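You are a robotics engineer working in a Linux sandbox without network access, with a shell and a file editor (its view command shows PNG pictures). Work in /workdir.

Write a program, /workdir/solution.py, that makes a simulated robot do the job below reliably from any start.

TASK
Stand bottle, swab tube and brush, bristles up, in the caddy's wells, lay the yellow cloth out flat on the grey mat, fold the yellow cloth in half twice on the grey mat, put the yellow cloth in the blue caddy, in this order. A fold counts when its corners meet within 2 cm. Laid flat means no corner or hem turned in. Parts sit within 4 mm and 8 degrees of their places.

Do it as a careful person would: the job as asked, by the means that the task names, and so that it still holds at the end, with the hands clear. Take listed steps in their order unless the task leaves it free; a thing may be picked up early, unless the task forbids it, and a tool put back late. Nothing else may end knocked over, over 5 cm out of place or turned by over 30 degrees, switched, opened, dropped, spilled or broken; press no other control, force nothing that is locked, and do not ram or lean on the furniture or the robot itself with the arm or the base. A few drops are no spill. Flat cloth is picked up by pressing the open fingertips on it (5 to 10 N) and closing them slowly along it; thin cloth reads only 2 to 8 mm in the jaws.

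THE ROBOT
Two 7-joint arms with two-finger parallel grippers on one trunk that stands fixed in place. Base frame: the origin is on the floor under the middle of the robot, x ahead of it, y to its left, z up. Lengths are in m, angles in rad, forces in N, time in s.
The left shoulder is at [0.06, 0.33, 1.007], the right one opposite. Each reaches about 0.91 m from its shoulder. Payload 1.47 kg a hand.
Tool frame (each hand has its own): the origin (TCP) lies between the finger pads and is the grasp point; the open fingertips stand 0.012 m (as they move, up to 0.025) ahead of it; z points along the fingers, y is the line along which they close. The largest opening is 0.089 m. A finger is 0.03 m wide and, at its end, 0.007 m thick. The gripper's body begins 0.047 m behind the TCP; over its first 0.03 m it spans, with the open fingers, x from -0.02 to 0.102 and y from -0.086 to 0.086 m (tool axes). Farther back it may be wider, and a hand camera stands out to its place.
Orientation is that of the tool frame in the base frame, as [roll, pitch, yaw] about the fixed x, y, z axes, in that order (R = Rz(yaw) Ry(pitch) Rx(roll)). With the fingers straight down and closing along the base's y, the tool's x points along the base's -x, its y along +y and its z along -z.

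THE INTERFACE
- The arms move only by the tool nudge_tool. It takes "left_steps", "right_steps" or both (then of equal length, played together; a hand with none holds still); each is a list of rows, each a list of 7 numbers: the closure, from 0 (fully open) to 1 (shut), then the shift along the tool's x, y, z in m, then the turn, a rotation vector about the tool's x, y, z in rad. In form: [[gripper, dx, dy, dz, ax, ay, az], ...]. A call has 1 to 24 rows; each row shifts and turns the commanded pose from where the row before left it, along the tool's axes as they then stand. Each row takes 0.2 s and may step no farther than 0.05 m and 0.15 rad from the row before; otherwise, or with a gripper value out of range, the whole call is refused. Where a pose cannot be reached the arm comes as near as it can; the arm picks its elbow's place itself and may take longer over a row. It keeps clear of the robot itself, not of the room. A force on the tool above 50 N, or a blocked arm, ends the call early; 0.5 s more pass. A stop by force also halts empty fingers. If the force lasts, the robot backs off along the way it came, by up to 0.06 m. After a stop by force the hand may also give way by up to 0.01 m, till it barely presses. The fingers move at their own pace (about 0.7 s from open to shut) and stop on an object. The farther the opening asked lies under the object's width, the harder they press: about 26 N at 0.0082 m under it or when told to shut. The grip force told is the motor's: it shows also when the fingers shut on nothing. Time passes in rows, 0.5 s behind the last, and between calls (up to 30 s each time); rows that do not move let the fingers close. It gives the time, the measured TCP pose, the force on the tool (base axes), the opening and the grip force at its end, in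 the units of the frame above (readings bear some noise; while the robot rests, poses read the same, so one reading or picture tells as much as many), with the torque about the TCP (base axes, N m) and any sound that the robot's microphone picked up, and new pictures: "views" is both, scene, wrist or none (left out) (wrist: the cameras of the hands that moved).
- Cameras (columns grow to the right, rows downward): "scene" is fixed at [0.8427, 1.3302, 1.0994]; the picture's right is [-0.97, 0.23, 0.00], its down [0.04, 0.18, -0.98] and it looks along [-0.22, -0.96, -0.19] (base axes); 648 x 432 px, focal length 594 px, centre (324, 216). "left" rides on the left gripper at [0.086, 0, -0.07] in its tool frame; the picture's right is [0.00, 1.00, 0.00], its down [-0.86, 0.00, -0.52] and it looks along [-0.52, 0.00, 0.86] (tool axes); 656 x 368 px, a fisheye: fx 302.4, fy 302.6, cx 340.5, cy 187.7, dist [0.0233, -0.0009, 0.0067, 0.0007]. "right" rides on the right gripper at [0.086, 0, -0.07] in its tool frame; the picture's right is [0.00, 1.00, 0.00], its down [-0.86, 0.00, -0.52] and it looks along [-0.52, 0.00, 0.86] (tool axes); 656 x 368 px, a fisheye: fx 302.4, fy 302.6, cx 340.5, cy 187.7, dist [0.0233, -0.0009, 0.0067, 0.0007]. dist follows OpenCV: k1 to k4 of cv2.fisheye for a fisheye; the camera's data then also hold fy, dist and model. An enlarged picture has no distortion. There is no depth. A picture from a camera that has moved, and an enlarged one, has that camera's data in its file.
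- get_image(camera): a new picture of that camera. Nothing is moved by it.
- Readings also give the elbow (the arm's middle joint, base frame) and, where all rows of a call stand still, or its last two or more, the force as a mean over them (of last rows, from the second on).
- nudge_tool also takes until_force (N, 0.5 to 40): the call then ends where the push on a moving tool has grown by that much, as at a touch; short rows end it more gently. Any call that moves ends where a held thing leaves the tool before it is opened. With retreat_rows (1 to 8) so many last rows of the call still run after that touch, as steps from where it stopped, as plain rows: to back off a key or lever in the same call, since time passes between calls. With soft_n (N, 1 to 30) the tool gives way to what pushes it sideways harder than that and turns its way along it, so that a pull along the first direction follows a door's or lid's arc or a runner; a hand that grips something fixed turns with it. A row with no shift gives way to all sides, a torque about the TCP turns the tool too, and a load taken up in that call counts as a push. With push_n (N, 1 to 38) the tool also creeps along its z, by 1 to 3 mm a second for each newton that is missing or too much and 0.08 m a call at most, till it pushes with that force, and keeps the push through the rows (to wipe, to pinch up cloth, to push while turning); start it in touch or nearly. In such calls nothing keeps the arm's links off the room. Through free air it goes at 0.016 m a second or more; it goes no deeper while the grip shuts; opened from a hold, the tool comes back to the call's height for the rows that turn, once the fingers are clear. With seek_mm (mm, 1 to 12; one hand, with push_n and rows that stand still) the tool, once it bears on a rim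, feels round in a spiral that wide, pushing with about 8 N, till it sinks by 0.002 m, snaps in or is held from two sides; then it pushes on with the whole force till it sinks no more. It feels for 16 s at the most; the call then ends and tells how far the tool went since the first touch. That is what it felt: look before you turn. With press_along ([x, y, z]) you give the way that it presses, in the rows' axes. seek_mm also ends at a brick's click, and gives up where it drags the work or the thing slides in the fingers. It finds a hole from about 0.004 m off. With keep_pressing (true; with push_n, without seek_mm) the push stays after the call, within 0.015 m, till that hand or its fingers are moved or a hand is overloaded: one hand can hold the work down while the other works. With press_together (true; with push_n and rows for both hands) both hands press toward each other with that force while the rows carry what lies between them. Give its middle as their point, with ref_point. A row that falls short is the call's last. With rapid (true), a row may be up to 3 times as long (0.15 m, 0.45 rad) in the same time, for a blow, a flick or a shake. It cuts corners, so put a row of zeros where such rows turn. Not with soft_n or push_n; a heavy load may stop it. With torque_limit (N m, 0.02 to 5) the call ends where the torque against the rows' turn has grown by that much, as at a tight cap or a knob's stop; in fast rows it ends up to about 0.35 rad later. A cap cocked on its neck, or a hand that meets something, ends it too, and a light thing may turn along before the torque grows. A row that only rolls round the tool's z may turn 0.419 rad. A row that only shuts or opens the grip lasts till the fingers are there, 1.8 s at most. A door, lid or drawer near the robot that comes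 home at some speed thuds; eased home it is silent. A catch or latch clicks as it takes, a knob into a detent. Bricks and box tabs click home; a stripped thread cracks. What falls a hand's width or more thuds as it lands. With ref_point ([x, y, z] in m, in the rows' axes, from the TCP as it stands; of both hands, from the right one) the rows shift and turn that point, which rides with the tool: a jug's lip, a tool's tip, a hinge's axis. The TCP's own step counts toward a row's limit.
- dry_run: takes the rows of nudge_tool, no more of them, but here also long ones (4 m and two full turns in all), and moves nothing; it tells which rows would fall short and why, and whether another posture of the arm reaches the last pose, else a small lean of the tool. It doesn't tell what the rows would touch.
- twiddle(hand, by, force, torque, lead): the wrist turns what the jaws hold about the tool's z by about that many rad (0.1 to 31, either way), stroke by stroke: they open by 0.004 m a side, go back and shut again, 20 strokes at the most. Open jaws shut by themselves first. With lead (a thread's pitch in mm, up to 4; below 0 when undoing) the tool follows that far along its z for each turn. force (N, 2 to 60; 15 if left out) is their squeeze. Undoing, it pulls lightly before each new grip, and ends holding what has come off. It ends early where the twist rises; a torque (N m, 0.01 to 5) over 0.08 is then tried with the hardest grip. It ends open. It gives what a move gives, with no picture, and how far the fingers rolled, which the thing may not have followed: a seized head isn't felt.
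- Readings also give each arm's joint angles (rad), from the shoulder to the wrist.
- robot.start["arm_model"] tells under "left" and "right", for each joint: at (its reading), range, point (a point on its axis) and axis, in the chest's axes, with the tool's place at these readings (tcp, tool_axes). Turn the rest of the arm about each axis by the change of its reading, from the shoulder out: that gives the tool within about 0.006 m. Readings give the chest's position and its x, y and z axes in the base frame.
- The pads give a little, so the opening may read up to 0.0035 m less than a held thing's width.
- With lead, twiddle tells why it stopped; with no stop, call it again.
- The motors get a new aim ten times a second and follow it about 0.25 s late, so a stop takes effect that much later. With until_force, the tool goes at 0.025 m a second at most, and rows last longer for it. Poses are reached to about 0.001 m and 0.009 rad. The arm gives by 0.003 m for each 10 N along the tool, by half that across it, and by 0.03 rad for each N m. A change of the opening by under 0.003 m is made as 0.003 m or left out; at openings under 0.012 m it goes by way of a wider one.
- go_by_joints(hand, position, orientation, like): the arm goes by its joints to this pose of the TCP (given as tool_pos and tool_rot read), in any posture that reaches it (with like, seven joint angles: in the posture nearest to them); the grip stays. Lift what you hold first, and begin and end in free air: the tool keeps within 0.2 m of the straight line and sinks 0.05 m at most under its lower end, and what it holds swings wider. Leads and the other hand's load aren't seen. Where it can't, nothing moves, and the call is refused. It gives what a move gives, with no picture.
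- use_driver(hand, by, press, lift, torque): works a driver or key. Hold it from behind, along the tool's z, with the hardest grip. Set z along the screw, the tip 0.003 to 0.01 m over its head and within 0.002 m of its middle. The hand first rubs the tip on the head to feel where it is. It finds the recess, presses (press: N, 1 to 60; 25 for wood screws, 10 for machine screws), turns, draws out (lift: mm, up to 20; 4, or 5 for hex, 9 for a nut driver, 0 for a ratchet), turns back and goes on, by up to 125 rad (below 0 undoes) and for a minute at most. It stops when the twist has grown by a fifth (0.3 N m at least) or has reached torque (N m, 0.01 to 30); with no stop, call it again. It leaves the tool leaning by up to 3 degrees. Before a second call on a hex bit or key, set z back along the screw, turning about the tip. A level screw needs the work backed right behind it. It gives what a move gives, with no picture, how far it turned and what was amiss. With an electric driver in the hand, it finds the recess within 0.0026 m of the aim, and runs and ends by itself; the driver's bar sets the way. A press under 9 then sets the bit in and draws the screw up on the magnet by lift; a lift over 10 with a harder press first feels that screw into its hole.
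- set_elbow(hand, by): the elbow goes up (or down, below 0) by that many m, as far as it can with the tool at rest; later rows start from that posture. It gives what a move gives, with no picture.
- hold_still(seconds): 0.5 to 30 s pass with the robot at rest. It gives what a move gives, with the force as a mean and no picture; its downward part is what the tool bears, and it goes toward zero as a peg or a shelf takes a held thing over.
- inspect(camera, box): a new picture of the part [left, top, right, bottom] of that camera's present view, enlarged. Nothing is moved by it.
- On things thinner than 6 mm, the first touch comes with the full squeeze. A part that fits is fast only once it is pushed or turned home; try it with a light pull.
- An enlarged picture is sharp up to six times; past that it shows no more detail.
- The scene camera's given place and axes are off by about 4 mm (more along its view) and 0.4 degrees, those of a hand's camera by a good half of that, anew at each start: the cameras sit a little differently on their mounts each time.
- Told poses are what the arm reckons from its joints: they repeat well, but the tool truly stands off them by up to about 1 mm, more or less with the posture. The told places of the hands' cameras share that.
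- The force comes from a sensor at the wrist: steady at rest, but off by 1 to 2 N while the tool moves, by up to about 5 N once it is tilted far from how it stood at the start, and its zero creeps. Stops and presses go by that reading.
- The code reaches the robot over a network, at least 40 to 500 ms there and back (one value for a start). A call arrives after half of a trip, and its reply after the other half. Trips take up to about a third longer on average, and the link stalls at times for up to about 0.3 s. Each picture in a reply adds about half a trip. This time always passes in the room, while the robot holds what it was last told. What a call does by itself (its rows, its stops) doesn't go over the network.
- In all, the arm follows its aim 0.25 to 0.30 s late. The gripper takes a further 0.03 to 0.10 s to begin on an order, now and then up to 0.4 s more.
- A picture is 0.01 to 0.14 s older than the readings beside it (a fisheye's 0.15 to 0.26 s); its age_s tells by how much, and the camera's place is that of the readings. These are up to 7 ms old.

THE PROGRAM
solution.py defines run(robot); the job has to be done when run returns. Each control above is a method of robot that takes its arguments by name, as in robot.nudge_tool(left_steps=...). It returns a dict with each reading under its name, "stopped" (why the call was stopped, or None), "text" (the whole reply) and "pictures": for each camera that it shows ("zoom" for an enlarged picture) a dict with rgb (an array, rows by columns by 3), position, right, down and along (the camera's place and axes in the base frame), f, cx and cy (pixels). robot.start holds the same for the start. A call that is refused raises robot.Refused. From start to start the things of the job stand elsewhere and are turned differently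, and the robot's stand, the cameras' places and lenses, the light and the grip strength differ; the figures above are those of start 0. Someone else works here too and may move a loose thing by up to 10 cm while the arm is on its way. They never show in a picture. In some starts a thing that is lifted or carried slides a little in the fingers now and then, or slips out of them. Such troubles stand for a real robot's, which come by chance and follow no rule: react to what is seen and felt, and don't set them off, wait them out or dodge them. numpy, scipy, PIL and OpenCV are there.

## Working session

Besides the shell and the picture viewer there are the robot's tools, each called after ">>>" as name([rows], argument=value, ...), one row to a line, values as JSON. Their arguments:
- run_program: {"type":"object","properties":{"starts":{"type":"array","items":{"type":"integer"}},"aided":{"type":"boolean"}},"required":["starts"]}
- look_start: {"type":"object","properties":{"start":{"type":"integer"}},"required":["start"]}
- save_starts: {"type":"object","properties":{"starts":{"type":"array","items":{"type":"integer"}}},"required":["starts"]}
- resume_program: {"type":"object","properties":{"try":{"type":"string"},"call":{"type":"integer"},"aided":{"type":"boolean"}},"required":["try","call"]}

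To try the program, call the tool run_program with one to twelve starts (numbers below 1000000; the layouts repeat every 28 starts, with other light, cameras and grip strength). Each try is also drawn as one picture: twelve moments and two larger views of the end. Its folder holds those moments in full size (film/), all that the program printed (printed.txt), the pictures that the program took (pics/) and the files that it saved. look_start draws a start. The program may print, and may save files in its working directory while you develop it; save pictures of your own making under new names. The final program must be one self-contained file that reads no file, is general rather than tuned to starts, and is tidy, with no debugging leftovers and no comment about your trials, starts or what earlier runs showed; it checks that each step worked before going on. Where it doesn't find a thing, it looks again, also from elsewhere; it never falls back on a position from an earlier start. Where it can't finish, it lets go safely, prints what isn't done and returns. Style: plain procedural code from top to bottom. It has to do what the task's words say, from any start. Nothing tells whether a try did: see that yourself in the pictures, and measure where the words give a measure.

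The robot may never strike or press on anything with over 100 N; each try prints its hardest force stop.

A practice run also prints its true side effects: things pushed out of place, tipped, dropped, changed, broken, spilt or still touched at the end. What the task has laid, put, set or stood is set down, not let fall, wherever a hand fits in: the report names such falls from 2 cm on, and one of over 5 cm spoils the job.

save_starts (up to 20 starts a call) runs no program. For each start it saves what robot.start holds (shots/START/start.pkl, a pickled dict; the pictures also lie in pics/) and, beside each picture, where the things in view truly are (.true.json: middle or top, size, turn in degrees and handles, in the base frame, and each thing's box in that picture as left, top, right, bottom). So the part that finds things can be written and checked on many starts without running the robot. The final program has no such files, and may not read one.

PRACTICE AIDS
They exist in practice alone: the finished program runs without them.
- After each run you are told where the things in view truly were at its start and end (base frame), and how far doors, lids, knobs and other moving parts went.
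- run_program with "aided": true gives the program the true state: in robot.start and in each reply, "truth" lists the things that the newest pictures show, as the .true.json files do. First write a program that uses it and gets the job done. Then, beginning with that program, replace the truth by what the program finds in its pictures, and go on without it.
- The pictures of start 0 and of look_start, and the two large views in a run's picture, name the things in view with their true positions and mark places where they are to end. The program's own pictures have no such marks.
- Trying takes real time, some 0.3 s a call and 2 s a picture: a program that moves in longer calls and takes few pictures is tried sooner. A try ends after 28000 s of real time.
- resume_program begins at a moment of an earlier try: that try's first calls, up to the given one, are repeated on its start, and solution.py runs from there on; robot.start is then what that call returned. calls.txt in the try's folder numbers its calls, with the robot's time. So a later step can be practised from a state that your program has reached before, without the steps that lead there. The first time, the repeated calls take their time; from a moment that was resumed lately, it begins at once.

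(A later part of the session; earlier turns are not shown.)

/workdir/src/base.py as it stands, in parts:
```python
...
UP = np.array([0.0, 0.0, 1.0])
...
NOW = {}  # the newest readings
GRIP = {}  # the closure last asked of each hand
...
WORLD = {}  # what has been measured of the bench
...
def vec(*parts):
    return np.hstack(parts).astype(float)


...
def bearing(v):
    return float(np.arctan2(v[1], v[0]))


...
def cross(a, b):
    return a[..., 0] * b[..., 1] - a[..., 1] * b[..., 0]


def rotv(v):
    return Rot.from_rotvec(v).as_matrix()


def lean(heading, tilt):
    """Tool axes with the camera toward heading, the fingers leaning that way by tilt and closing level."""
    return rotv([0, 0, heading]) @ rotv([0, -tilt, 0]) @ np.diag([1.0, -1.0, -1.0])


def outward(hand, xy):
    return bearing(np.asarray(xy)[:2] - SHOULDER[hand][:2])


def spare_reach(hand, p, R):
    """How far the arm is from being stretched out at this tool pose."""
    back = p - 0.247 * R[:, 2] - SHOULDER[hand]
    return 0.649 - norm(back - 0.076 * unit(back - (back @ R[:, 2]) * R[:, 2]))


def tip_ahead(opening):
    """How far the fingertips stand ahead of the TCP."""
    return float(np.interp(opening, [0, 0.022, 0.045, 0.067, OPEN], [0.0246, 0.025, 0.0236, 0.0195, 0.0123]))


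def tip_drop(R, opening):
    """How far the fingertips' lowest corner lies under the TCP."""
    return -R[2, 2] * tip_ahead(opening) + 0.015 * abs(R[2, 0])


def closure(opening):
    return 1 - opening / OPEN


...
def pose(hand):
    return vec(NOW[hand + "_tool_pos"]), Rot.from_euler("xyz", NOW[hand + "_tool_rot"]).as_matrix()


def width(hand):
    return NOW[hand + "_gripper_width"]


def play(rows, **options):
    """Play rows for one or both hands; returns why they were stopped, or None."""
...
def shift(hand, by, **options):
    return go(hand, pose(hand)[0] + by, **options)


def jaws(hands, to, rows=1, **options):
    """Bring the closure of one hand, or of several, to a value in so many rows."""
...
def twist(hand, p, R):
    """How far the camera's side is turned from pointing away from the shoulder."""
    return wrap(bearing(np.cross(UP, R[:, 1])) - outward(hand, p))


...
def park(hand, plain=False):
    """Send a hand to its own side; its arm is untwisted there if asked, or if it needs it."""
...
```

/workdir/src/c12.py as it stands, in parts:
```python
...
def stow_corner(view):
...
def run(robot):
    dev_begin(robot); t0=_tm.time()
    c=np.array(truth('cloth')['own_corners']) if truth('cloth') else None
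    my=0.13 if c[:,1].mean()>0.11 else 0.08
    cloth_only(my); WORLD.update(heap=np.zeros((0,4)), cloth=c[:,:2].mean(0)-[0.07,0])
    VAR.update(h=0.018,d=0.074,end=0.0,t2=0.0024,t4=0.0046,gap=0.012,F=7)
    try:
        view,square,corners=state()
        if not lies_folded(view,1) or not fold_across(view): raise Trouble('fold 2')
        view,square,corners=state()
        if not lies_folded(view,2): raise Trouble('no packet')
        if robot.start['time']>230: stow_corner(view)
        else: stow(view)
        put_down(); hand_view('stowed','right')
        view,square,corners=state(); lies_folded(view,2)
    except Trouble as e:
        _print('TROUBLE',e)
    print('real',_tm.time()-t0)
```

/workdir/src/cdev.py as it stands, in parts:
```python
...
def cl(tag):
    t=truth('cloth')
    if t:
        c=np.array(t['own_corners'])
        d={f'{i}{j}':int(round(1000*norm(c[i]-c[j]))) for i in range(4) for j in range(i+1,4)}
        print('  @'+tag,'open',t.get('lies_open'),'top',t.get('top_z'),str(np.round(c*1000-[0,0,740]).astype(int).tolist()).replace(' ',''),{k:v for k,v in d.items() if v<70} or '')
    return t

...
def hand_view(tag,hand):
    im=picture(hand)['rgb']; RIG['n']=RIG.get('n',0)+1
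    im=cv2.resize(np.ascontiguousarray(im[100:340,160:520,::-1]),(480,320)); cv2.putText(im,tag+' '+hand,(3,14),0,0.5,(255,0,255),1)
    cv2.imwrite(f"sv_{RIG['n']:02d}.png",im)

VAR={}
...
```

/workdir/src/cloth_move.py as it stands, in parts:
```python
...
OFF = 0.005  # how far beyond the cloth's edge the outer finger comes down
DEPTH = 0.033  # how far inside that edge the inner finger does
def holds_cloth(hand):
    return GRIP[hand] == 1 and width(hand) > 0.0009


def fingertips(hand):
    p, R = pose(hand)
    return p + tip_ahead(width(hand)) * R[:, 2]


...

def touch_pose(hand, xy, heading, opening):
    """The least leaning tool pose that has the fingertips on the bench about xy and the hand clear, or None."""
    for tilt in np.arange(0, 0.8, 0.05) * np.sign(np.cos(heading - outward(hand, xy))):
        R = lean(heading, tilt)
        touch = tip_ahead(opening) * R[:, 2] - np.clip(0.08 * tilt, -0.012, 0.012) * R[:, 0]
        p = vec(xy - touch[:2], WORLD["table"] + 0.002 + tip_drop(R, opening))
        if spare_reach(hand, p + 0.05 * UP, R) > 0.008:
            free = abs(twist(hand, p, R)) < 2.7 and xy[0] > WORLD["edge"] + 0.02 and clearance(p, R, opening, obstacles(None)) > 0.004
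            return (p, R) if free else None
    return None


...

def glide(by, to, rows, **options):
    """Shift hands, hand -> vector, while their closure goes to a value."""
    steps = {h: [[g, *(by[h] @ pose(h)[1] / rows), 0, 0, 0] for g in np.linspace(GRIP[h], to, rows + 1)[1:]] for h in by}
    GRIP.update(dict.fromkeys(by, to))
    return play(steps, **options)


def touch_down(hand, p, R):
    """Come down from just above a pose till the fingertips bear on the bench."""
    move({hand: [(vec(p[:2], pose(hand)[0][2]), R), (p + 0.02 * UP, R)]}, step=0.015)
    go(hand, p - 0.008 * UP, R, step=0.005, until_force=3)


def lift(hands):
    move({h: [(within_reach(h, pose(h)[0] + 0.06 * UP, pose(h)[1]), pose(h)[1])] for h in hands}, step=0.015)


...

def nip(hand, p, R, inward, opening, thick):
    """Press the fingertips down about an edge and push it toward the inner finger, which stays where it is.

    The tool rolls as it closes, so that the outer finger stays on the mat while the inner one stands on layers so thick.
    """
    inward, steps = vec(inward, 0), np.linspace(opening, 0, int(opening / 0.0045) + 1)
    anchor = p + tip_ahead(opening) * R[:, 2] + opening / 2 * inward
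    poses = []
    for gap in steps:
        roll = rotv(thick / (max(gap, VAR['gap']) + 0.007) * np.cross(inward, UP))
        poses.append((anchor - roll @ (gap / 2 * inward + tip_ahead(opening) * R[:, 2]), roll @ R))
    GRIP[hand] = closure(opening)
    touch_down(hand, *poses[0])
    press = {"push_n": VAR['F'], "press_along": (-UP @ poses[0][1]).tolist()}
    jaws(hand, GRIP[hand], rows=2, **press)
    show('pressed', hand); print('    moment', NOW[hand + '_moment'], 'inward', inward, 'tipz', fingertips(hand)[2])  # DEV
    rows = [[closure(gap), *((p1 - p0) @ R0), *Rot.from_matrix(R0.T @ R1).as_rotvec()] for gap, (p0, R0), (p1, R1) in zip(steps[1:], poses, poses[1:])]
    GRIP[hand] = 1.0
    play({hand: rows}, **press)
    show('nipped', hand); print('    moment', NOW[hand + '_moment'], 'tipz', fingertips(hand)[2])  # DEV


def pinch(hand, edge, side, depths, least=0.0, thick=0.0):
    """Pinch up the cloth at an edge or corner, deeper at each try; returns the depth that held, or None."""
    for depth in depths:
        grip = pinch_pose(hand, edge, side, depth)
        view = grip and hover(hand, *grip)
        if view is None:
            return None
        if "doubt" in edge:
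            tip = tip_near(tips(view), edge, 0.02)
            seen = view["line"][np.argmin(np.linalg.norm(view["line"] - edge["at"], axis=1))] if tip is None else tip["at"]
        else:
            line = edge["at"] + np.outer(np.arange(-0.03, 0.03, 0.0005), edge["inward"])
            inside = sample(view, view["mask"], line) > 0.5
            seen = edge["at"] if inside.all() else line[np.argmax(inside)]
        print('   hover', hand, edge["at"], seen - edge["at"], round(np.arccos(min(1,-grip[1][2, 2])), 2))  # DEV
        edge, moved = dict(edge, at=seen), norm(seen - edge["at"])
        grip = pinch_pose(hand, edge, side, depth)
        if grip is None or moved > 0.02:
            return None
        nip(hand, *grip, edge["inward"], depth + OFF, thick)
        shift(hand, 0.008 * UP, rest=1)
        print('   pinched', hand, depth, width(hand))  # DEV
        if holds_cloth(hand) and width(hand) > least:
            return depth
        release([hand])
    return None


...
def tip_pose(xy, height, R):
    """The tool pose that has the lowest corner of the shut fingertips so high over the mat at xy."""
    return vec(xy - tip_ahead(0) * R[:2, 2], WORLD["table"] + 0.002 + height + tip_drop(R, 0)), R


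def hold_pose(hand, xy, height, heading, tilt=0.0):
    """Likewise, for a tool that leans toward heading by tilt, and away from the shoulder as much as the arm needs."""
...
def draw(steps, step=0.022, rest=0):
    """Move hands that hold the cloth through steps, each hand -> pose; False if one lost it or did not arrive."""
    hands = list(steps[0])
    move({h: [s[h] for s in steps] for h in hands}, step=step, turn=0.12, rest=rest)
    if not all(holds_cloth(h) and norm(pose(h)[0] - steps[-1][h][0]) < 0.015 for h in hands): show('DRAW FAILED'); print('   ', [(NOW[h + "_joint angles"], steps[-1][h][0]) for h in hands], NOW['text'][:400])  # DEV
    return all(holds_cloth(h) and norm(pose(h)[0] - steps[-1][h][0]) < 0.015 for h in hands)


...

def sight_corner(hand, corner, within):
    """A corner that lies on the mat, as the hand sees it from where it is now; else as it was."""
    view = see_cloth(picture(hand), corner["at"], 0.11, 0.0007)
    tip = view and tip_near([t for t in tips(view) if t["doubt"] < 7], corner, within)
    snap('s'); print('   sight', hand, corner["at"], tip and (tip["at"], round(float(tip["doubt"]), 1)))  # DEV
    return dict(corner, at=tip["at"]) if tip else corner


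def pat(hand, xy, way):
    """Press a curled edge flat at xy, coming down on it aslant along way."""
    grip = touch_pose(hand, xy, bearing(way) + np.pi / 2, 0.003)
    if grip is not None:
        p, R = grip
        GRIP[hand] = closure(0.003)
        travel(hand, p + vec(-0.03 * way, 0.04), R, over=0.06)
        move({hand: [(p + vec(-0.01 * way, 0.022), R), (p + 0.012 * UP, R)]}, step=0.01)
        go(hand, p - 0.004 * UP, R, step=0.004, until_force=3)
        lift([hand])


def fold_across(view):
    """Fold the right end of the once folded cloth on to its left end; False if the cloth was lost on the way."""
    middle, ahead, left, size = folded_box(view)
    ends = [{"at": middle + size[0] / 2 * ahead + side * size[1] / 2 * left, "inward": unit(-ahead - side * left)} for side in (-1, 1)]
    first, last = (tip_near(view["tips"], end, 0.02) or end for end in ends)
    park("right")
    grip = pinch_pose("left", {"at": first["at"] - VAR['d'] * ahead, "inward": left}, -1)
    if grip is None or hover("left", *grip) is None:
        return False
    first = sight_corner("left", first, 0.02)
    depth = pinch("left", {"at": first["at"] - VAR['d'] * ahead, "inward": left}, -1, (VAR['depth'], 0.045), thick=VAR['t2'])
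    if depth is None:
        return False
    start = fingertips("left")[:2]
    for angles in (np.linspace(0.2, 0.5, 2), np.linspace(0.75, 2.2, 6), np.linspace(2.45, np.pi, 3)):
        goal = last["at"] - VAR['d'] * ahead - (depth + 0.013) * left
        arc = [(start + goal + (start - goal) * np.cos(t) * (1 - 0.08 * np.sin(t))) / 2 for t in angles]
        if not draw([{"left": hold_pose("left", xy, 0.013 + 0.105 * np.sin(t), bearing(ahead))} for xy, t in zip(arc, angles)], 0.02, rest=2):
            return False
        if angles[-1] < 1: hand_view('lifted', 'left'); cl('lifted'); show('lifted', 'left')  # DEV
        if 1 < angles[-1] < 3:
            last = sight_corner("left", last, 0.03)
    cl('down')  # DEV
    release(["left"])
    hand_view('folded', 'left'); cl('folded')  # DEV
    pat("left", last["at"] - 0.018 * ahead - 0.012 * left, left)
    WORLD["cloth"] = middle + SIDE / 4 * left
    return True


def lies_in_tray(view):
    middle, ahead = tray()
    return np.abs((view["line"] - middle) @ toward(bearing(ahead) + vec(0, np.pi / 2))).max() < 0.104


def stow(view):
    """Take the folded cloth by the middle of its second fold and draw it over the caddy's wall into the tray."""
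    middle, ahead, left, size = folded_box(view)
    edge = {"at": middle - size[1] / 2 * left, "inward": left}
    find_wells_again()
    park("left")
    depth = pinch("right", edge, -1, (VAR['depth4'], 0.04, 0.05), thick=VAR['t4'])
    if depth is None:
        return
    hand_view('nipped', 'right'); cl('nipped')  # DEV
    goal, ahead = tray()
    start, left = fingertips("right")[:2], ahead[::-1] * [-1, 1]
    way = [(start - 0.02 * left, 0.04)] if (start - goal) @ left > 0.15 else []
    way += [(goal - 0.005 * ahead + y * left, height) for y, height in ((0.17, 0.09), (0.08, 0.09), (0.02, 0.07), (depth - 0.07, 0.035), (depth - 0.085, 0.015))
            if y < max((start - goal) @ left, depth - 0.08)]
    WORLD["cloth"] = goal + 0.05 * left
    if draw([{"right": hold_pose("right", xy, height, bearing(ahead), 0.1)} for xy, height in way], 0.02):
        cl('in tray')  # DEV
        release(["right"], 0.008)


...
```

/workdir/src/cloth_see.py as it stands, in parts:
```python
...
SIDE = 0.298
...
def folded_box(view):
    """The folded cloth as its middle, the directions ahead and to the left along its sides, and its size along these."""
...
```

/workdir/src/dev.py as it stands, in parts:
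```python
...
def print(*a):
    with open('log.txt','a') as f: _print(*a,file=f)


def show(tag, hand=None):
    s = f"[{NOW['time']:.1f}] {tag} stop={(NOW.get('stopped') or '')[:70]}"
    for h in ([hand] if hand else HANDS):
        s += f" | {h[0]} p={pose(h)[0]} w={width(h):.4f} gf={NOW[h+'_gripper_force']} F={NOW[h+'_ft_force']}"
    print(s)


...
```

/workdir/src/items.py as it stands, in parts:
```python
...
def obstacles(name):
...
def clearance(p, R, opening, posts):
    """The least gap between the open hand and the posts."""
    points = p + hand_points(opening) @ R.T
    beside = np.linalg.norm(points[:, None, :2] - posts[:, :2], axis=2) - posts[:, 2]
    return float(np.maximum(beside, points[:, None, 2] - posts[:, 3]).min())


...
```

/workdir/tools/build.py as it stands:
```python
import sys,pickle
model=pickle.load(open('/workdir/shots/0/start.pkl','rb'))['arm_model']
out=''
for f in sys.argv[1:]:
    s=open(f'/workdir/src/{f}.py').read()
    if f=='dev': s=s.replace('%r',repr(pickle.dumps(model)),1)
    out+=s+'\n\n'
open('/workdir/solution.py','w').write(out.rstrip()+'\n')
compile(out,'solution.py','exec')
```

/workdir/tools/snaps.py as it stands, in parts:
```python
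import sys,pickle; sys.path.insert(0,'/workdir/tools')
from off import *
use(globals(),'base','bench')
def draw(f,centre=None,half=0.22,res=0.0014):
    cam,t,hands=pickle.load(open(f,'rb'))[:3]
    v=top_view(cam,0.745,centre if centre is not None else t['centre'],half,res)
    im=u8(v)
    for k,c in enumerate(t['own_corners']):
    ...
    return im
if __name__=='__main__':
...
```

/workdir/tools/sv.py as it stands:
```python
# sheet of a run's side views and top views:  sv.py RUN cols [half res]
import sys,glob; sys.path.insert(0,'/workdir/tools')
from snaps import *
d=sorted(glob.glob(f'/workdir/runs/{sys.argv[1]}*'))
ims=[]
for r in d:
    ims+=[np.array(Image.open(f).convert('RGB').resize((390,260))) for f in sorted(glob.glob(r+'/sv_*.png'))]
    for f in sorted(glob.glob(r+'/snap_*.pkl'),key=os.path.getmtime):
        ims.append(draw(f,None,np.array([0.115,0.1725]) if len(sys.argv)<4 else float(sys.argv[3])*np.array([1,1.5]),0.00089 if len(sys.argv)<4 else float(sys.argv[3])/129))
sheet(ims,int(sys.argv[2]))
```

View /workdir/out/t.jpg

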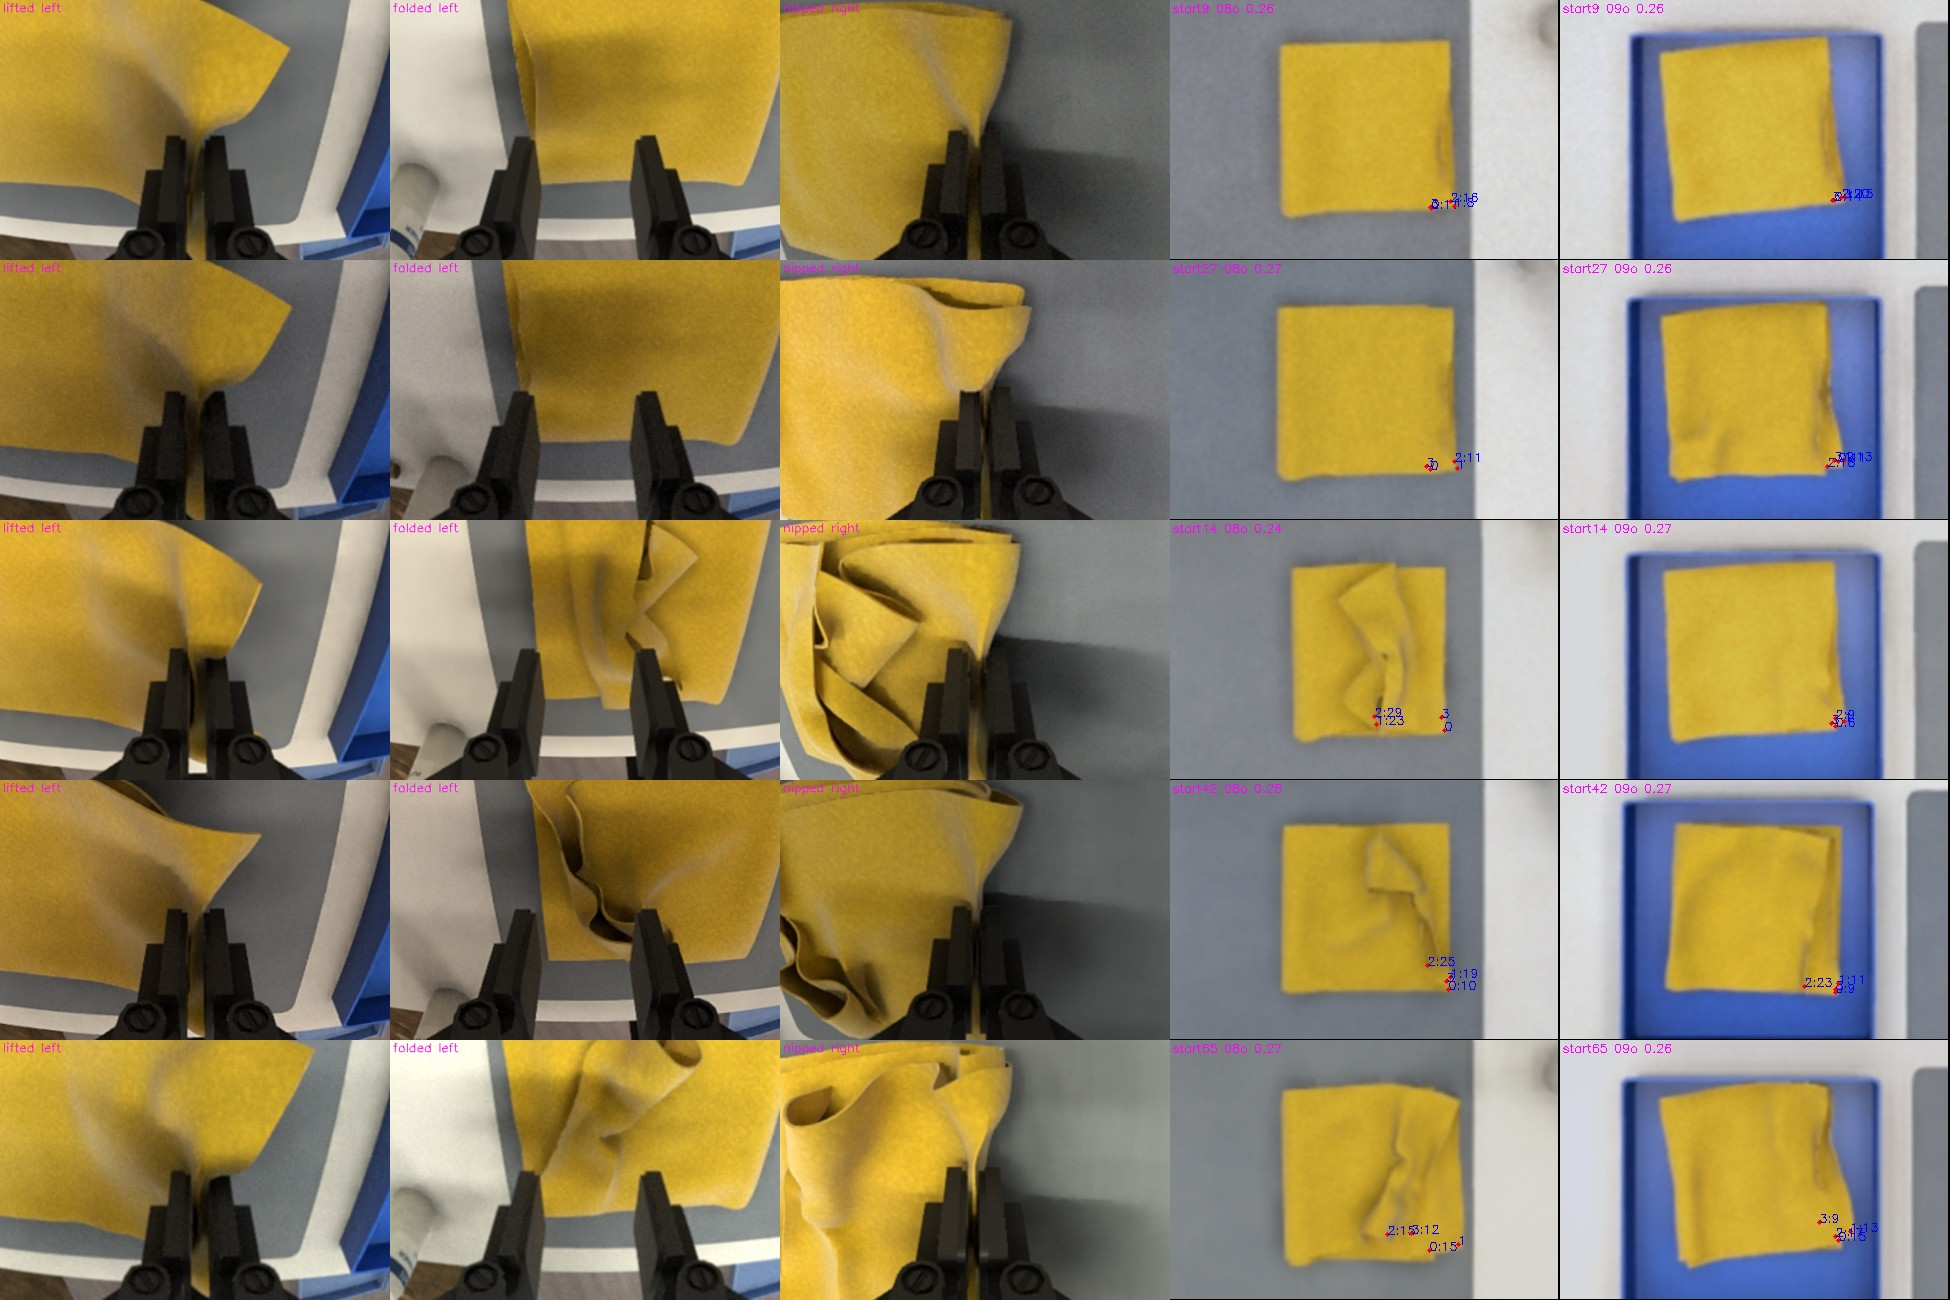

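```bash
cd /workdir && python3 - <<'E'
s=open('/workdir/src/cloth_move.py').read()
s=s.replace(s[s.index('def sight_corner('):s.index('def pat(')],'')
old=s[s.index('def fold_across(view):'):s.index('def lies_in_tray(')]
new='''def fold_across(view):
    """Fold the right end of the once folded cloth on to its left end; False if the cloth was lost on the way."""
    middle, ahead, left, size = folded_box(view)
    park("right")
    depth = pinch("left", {"at": middle + (size[0] / 2 - VAR['d']) * ahead - size[1] / 2 * left, "inward": left}, -1, (VAR['depth'], 0.045), thick=VAR['t2'])
    if depth is None:
        return False
    start, run, steps = fingertips("left")[:2], SIDE - 2 * depth - VAR['short'], []
    for t in np.linspace(0.2, np.pi, 12):
        # The hand turns over with the cloth, so that the pinched hem falls open outward.
        roll = rotv(-VAR['roll'] * np.clip(t / 1.5 - 0.7, 0, 1) * vec(ahead, 0))
        xy, height = start + run / 2 * (1 - np.cos(t) * (1 - 0.08 * np.sin(t))) * left, 0.013 + (VAR['high'] - 0.013) * t / np.pi + 0.095 * np.sin(t)
        steps.append({"left": tip_pose(xy, height, roll @ hold_pose("left", xy, height, bearing(ahead))[1])})
    if not draw(steps, 0.02, rest=1):
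        return False
    hand_view('down', 'left'); cl('down'); show('down', 'left')  # DEV
    R = pose("left")[1]
    glide({"left": 0.025 * R[:, 1] * np.sign(R[2, 1])}, closure(0.05), 4)
    hand_view('open', 'left'); cl('open')  # DEV
    shift("left", vec(0.05 * left, 0.02), step=0.012)
    lift(["left"])
    hand_view('folded', 'left'); cl('folded')  # DEV
    WORLD["cloth"] = middle + SIDE / 4 * left
    return True


'''
s=s.replace(old,new)
s=s.replace("(goal - 0.005 * ahead + y * left, height)","(goal + 0.008 * ahead + y * left, height)")
open('/workdir/src/cloth_move.py','w').write(s)
s=open('/workdir/src/c12.py').read()
s=s.replace("VAR.update(h=0.018,d=0.074,end=0.0,t2=0.0024,t4=0.0046,gap=0.012,F=7)","VAR.update(h=0.018,d=0.068,t2=0.002,t4=0.0046,gap=0.012,F=7,depth=0.033,depth4=0.022,short=0.023,roll=0.8,high=0.03)")
s=s.replace("        if robot.start['time']>230: stow_corner(view)\n        else: stow(view)\n","        stow(view)\n")
open('/workdir/src/c12.py','w').write(s)
E
python3 tools/build.py base bench items cloth_see cloth_move dev cdev c12
```

```text
(no output)
```

>>> resume_program(try="044_start19", call=112, aided=true)

```text
start 19: the program ran to its end; ended at 302 s after 38 calls; force stops 0; side effects: none; picture: runs/049_start19/film.png
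truly, at the start (base frame, m): flux cleaner bottle middle [0.567, 0.319, 0.79], turned -39.0 degrees; swab tube middle [0.614, 0.52, 0.784], turned -151.0 degrees; flux brush middle [0.562, 0.501, 0.747], turned 175.0 degrees; yellow cloth middle [0.752, 0.379, 0.758], its own corners [[0.773, 0.412, 0.741], [0.834, 0.347, 0.742], [0.796, 0.315, 0.759], [0.623, 0.445, 0.741]], 31% lying open; grey mat top [0.71, 0.08, 0.742], turned -90.0 degrees; blue caddy top [0.647, -0.24, 0.744], turned -90.0 degrees; blue caddy middle [0.675, -0.24, 0.76], turned -90.0 degrees
truly, at the end (base frame, m): flux cleaner bottle middle [0.567, 0.319, 0.79], turned -39.0 degrees; swab tube middle [0.614, 0.52, 0.784], turned -151.0 degrees; flux brush middle [0.562, 0.501, 0.747], turned 175.0 degrees; yellow cloth middle [0.645, -0.234, 0.748], its own corners [[0.71, -0.154, 0.752], [0.709, -0.159, 0.756], [0.722, -0.188, 0.757], [0.709, -0.156, 0.75]], 28% lying open; grey mat top [0.71, 0.08, 0.742], turned -90.0 degrees; blue caddy top [0.647, -0.24, 0.744], turned -90.0 degrees; blue caddy middle [0.675, -0.24, 0.76], turned -90.0 degrees
```

```bash
cd /workdir; d=$(ls -d runs/* | tail -1); echo $d; grep -vE "park|moment" $d/log.txt | cut -c1-170; python3 tools/sv.py $(basename $d) 4
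```

```text
runs/049_start19
  @01o open 0.52 top 0.751 [[731,232,11],[730,-65,7],[728,-67,7],[729,230,8]] {'03': 4, '12': 3}
   folded? 1 [0.0024 0.006 ] 0.981
   hover left [ 0.6684 -0.0673] [0.    0.003] 0.05
[252.0] pressed stop= | l p=[ 0.6713 -0.0516  0.767 ] w=0.0376 gf=0.7 F=[-2.6, 0.3, 6.1]
[254.2] nipped stop= | l p=[ 0.6715 -0.0372  0.768 ] w=0.0068 gf=12.5 F=[-0.9, -3.0, 6.6]
   pinched left 0.033 0.0064
  @down open 0.27 top 0.795 [[731,231,11],[700,162,55],[699,155,52],[729,229,9]] {'03': 3, '12': 8}
[261.7] down stop= | l p=[0.672  0.1953 0.7903] w=0.0052 gf=28.0 F=[-0.2, -0.2, 0.0]
  @open open 0.27 top 0.799 [[731,231,11],[727,181,59],[725,169,57],[729,229,9]] {'01': 69, '03': 3, '12': 12, '13': 69}
  @folded open 0.27 top 0.762 [[731,231,11],[730,224,13],[729,216,19],[729,229,8]] {'01': 7, '02': 17, '03': 4, '12': 10, '13': 7, '23': 17}
  @02o open 0.27 top 0.762 [[731,231,11],[730,224,13],[729,216,19],[729,229,8]] {'01': 7, '02': 17, '03': 4, '12': 10, '13': 7, '23': 17}
   folded? 2 [0.006 0.003] 0.981
caddy box [ 0.6785 -0.239 ] [1. 0.] 0.2789999999999999 0.22499999999999998
   hover right [0.6626 0.0812] [0.     0.0005] 0.15
[286.0] pressed stop= | r p=[0.671  0.087  0.7711] w=0.0276 gf=0.7 F=[-2.7, -2.2, 6.6]
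[287.9] nipped stop= | r p=[0.6717 0.0959 0.7697] w=0.0040 gf=4.7 F=[-0.1, -4.2, 5.3]
   pinched right 0.022 0.002
  @nipped open 0.26 top 0.763 [[730,238,10],[729,232,14],[733,218,17],[728,237,8]] {'01': 7, '02': 21, '03': 3, '12': 15, '13': 8, '23': 22}
  @in tray open 0.26 top 0.772 [[710,-154,12],[709,-159,16],[721,-189,18],[709,-156,10]] {'01': 6, '02': 37, '03': 3, '12': 32, '13': 7, '23': 36}
  @03o open 0.28 top 0.767 [[710,-154,12],[709,-159,16],[722,-188,17],[709,-156,10]] {'01': 6, '02': 36, '03': 3, '12': 32, '13': 7, '23': 35}
   folded? 2 [0.0135 0.0142] 0.915
real 193.10286855697632
```

View /workdir/out/t.jpg

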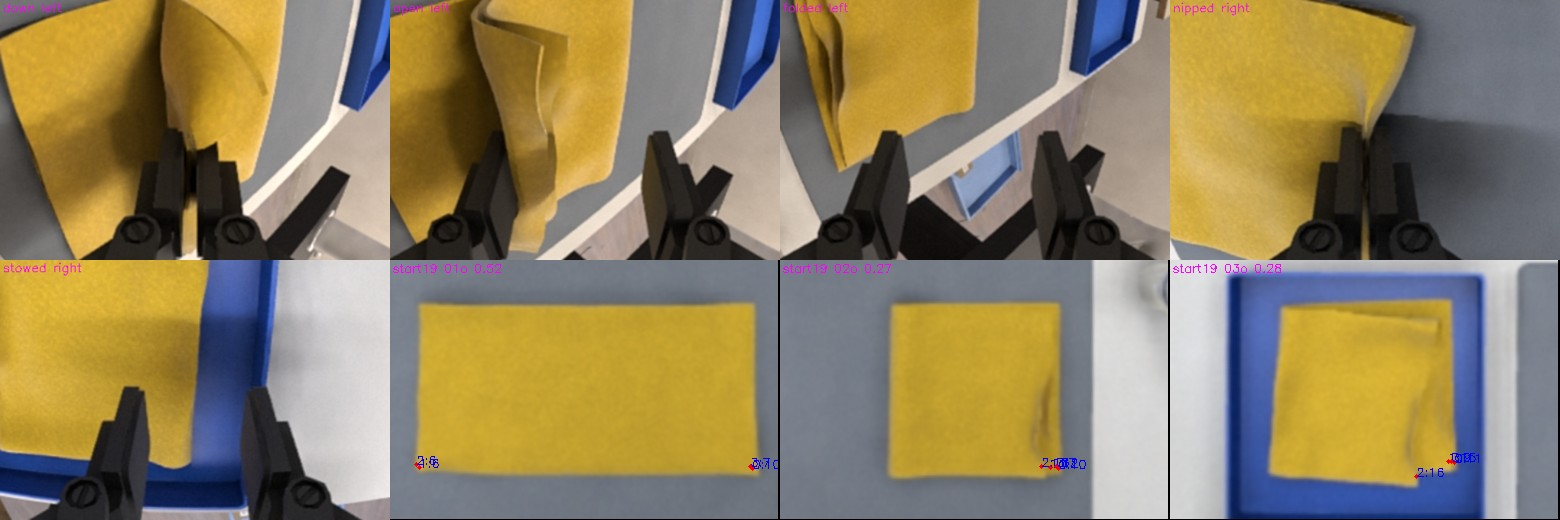

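```bash
cd /workdir && for r in 048_start9 048_start27 048_start14 048_start42 048_start65 049_start19; do echo "== $r"; awk '/ridge|@01o open 0.5/{p=1} p' runs/$r/log.txt | grep -E "hover|pressed|nipped stop|moment" | sed 's/stop= | //; s/inward.*tipz/tipz/; s/gf=[0-9.]* //' | cut -c1-100 | paste - - - - - | sed 's/  */ /g; s/hover \([a-z]*\) \[[^]]*\] \[[^]]*\]/\1 tilt/; s/p=\[[^]]*\]//g; s/\(tipz 0.[0-9]\{4\}\)[0-9]*/\1/g'; done
```

```text
== 048_start9
 left tilt 0.0	[182.4] pressed l  w=0.0380 F=[-1.0, 0.3, 6.2]	 moment [0.12, 0.04, 0.02] tipz 0.7430	[184.7] nipped l  w=0.0068 F=[-0.5, -2.6, 5.9]	 moment [0.0, -0.02, -0.02] tipz 0.7434
 right tilt 0.3	[215.8] pressed r  w=0.0268 F=[-2.6, -2.1, 5.4]	 moment [-0.07, 0.05, -0.01] tipz 0.7498	[218.3] nipped r  w=0.0043 F=[-1.2, -3.1, 6.0]	 moment [-0.07, 0.0, 0.0] tipz 0.7488
== 048_start27
 left tilt 0.0	[189.4] pressed l  w=0.0382 F=[-2.1, 1.1, 6.1]	 moment [-0.03, 0.13, -0.02] tipz 0.7430	[191.7] nipped l  w=0.0062 F=[0.2, -2.4, 6.4]	 moment [-0.06, 0.02, 0.02] tipz 0.7430
 right tilt 0.3	[223.0] pressed r  w=0.0359 F=[-2.5, -2.4, 6.2]	 moment [-0.12, 0.15, -0.02] tipz 0.7487	[225.7] nipped r  w=0.0035 F=[0.8, -1.9, 3.9]	 moment [0.07, 0.04, 0.04] tipz 0.7478
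== 048_start14
 left tilt 0.05	[200.4] pressed l  w=0.0380 F=[-2.6, 0.7, 6.5]	 moment [0.01, 0.24, -0.04] tipz 0.7436	[202.9] nipped l  w=0.0061 F=[0.5, -2.6, 5.9]	 moment [-0.01, 0.1, 0.03] tipz 0.7436
 right tilt 0.15	[237.5] pressed r  w=0.0273 F=[-2.6, -2.0, 6.3]	 moment [-0.12, 0.17, -0.02] tipz 0.7464	[239.6] nipped r  w=0.0064 F=[-0.7, -4.2, 5.5]	 moment [-0.02, 0.04, 0.02] tipz 0.7458
== 048_start42
 left tilt 0.05	[184.1] pressed l  w=0.0380 F=[-1.5, 1.4, 5.4]	 moment [0.01, 0.1, 0.0] tipz 0.7440	[186.3] nipped l  w=0.0057 F=[0.2, -1.5, 5.4]	 moment [-0.09, 0.08, 0.02] tipz 0.7442
 right tilt 0.15	[216.3] pressed r  w=0.0361 F=[-2.2, -1.7, 7.1]	 moment [-0.27, 0.32, -0.02] tipz 0.7466	[218.4] nipped r  w=0.0072 F=[0.4, -2.4, 6.4]	 moment [-0.09, 0.1, 0.03] tipz 0.7477
== 048_start65
 left tilt 0.0	[193.3] pressed l  w=0.0380 F=[-1.6, 0.8, 6.6]	 moment [0.16, 0.02, 0.03] tipz 0.7438	[195.8] nipped l  w=0.0064 F=[0.2, -2.5, 5.5]	 moment [0.01, -0.03, 0.01] tipz 0.7441
 right tilt 0.35	[229.6] pressed r  w=0.0456 F=[-1.2, -1.7, 6.3]	 moment [-0.2, 0.19, -0.01] tipz 0.7493	[232.6] nipped r  w=0.0036 F=[0.3, -3.1, 7.6]	 moment [0.01, 0.15, 0.05] tipz 0.7529
== 049_start19
 left tilt 0.05	[252.0] pressed l  w=0.0376 F=[-2.6, 0.3, 6.1]	 moment [0.07, 0.09, -0.02] tipz 0.7429	[254.2] nipped l  w=0.0068 F=[-0.9, -3.0, 6.6]	 moment [0.06, 0.0, 0.02] tipz 0.7434
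 right tilt 0.15	[286.0] pressed r  w=0.0276 F=[-2.7, -2.2, 6.6]	 moment [-0.05, 0.14, 0.0] tipz 0.7469	[287.9] nipped r  w=0.0040 F=[-0.1, -4.2, 5.3]	 moment [0.04, 0.08, 0.05] tipz 0.7460
```

```bash
cd /workdir && python3 - <<'E'
s=open('/workdir/src/cloth_move.py').read()
old=s[s.index('def touch_pose('):s.index('def glide(')]
new='''def touch_pose(hand, xy, heading, opening, roll=np.eye(3)):
    """The least leaning tool pose that has the fingertips on the bench about xy and the hand clear, or None."""
    for tilt in np.arange(0, 0.8, 0.025) * np.sign(np.cos(heading - outward(hand, xy))):
        R = roll @ lean(heading, tilt)
        touch = tip_ahead(opening) * R[:, 2] - np.clip(0.08 * tilt, -0.012, 0.012) * R[:, 0]
        p = vec(xy - touch[:2], WORLD["table"] + 0.002 + tip_drop(R, opening))
        if spare_reach(hand, p + 0.05 * UP, R) > 0.005:
            free = abs(twist(hand, p, R)) < 2.7 and xy[0] > WORLD["edge"] + 0.02 and clearance(p, R, opening, obstacles(None)) > 0.004
            return (p, R) if free else None
    return None


def step_roll(edge, gap):
    """The roll that keeps the outer finger on the mat while the inner one, so far from it, stands on an edge's layers."""
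    return rotv(edge.get("thick", 0) / (max(gap, VAR['gap']) + 0.007) * np.cross(vec(edge["inward"], 0), UP))


def pinch_pose(hand, edge, side, depth=DEPTH):
    """The pose for pinching an edge or corner along its inward line, the camera on the given side of that line."""
    xy, heading = edge["at"] + (depth - OFF) / 2 * edge["inward"], bearing(edge["inward"]) + side * np.pi / 2
    return touch_pose(hand, xy, heading, depth + OFF, step_roll(edge, depth + OFF))


'''
s=s.replace(old,new)
old=s[s.index('def nip('):s.index('def pinch(hand')]
new='''def nip(hand, edge, opening, p, R):
    """Press the fingertips down about an edge and push it toward the inner finger, which stays where it is."""
    gaps, unrolled = np.linspace(opening, 0, int(opening / 0.0045) + 1), step_roll(edge, opening).T @ R
    inner = [step_roll(edge, gap) @ (vec(gap / 2 * edge["inward"], 0) + tip_ahead(opening) * unrolled[:, 2]) for gap in gaps]
    poses = [(p + inner[0] - finger, step_roll(edge, gap) @ unrolled) for gap, finger in zip(gaps, inner)]
    GRIP[hand] = closure(opening)
    touch_down(hand, p, R)
    press = {"push_n": VAR['F'], "press_along": (-UP @ R).tolist()}
    jaws(hand, GRIP[hand], rows=2, **press)
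    show('pressed', hand); print('    moment', NOW[hand + '_moment'], 'tipz', round(fingertips(hand)[2], 4))  # DEV
    rows = [[closure(gap), *((p1 - p0) @ R0), *Rot.from_matrix(R0.T @ R1).as_rotvec()] for gap, (p0, R0), (p1, R1) in zip(gaps[1:], poses, poses[1:])]
    GRIP[hand] = 1.0
    play({hand: rows}, **press)
    show('nipped', hand); print('    moment', NOW[hand + '_moment'], 'tipz', round(fingertips(hand)[2], 4))  # DEV


'''
s=s.replace(old,new)
s=s.replace('def pinch(hand, edge, side, depths, least=0.0, thick=0.0):','def pinch(hand, edge, side, depths):')
s=s.replace('nip(hand, *grip, edge["inward"], depth + OFF, thick)','nip(hand, edge, depth + OFF, *grip)')
s=s.replace('if holds_cloth(hand) and width(hand) > least:','if width(hand) > 0.0015:')
s=s.replace('''"inward": left}, -1, (VAR['depth'], 0.045), thick=VAR['t2'])''','''"inward": left, "thick": VAR['t2']}, -1, (VAR['depth'], 0.045))''')
s=s.replace('''edge = {"at": middle - size[1] / 2 * left, "inward": left}
    find_wells''','''edge = {"at": middle - size[1] / 2 * left, "inward": left, "thick": VAR['t4']}
    find_wells''').replace("(VAR['depth4'], 0.04, 0.05), thick=VAR['t4'])","(VAR['depth4'], 0.04, 0.05))")
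open('/workdir/src/cloth_move.py','w').write(s)
s=open('/workdir/src/c12.py').read()
s=s.replace("t2=0.002,t4=0.0046,gap=0.012,F=7,depth=0.033,depth4=0.022,short=0.023","t2=0.0021,t4=0.004,gap=0.016,F=7,depth=0.033,depth4=0.04,short=0.008")
open('/workdir/src/c12.py','w').write(s)
E
cat > tools/last.sh <<'E'
#!/bin/bash
d=$(ls -d runs/* | tail -1); echo $d; grep -vE "park|caddy|@open|@down|@folded|down stop|@01o" $d/log.txt | sed 's/stop= | //; s/open [0-9.]* //' | tr -d "'" | cut -c1-150; python3 tools/sv.py $(basename $d) 4
E
chmod +x tools/last.sh
python3 tools/build.py base bench items cloth_see cloth_move dev cdev c12
```

```text
(no output)
```

>>> resume_program(try="044_start19", call=112, aided=true)

```text
start 19: the program ran to its end; ended at 301 s after 38 calls; force stops 0; side effects: none; picture: runs/050_start19/film.png
truly, at the start (base frame, m): flux cleaner bottle middle [0.567, 0.319, 0.79], turned -39.0 degrees; swab tube middle [0.614, 0.52, 0.784], turned -151.0 degrees; flux brush middle [0.562, 0.501, 0.747], turned 175.0 degrees; yellow cloth middle [0.752, 0.379, 0.758], its own corners [[0.773, 0.412, 0.741], [0.834, 0.347, 0.742], [0.796, 0.315, 0.759], [0.623, 0.445, 0.741]], 31% lying open; grey mat top [0.71, 0.08, 0.742], turned -90.0 degrees; blue caddy top [0.647, -0.24, 0.744], turned -90.0 degrees; blue caddy middle [0.675, -0.24, 0.76], turned -90.0 degrees
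truly, at the end (base frame, m): flux cleaner bottle middle [0.567, 0.319, 0.79], turned -39.0 degrees; swab tube middle [0.614, 0.52, 0.784], turned -151.0 degrees; flux brush middle [0.562, 0.501, 0.747], turned 175.0 degrees; yellow cloth middle [0.651, -0.233, 0.749], its own corners [[0.717, -0.159, 0.751], [0.725, -0.161, 0.754], [0.734, -0.189, 0.75], [0.715, -0.16, 0.749]], 28% lying open; grey mat top [0.71, 0.08, 0.742], turned -90.0 degrees; blue caddy top [0.647, -0.24, 0.744], turned -90.0 degrees; blue caddy middle [0.675, -0.24, 0.76], turned -90.0 degrees
```

```bash
cd /workdir; tools/last.sh
```

```text
runs/050_start19
   folded? 1 [0.0024 0.006 ] 0.981
   hover left [ 0.6684 -0.0673] [0.     0.0025] 0.09
[250.9] pressed l p=[ 0.6717 -0.0527  0.7671] w=0.0380 gf=1.0 F=[-1.7, 0.4, 6.8]
    moment [-0.03, 0.09, -0.06] tipz 0.7431
[253.2] nipped l p=[ 0.672  -0.0374  0.7677] w=0.0048 gf=7.0 F=[-0.2, -2.9, 6.0]
    moment [0.02, -0.05, 0.01] tipz 0.7431
   pinched left 0.033 0.0044
  @02o top 0.785 [[731,228,9],[730,237,14],[718,220,9],[730,228,7]] {01: 10, 02: 15, 03: 2, 12: 21, 13: 11, 23: 15}
   folded? 2 [0.0086 0.0043] 0.911
   hover right [0.6629 0.0882] [0.    0.003] 0.13
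[283.6] pressed r p=[0.6699 0.1074 0.7692] w=0.0456 gf=0.8 F=[-2.0, -1.3, 5.9]
    moment [-0.15, 0.16, -0.03] tipz 0.746
[286.4] nipped r p=[0.6709 0.1274 0.77  ] w=0.0080 gf=26.7 F=[0.0, -2.8, 5.3]
    moment [0.07, 0.05, 0.03] tipz 0.7458
   pinched right 0.04 0.0064
  @nipped top 0.779 [[729,250,7],[730,258,12],[724,241,10],[728,249,5]] {01: 9, 02: 11, 03: 2, 12: 18, 13: 12, 23: 10}
  @in tray top 0.786 [[717,-159,11],[725,-162,15],[734,-189,10],[715,-160,9]] {01: 9, 02: 34, 03: 3, 12: 29, 13: 12, 23: 35}
  @03o top 0.767 [[717,-159,11],[725,-161,14],[734,-189,10],[715,-160,9]] {01: 9, 02: 34, 03: 3, 12: 30, 13: 11, 23: 35}
   folded? 2 [0.0189 0.0081] 0.903
real 192.84285068511963
```

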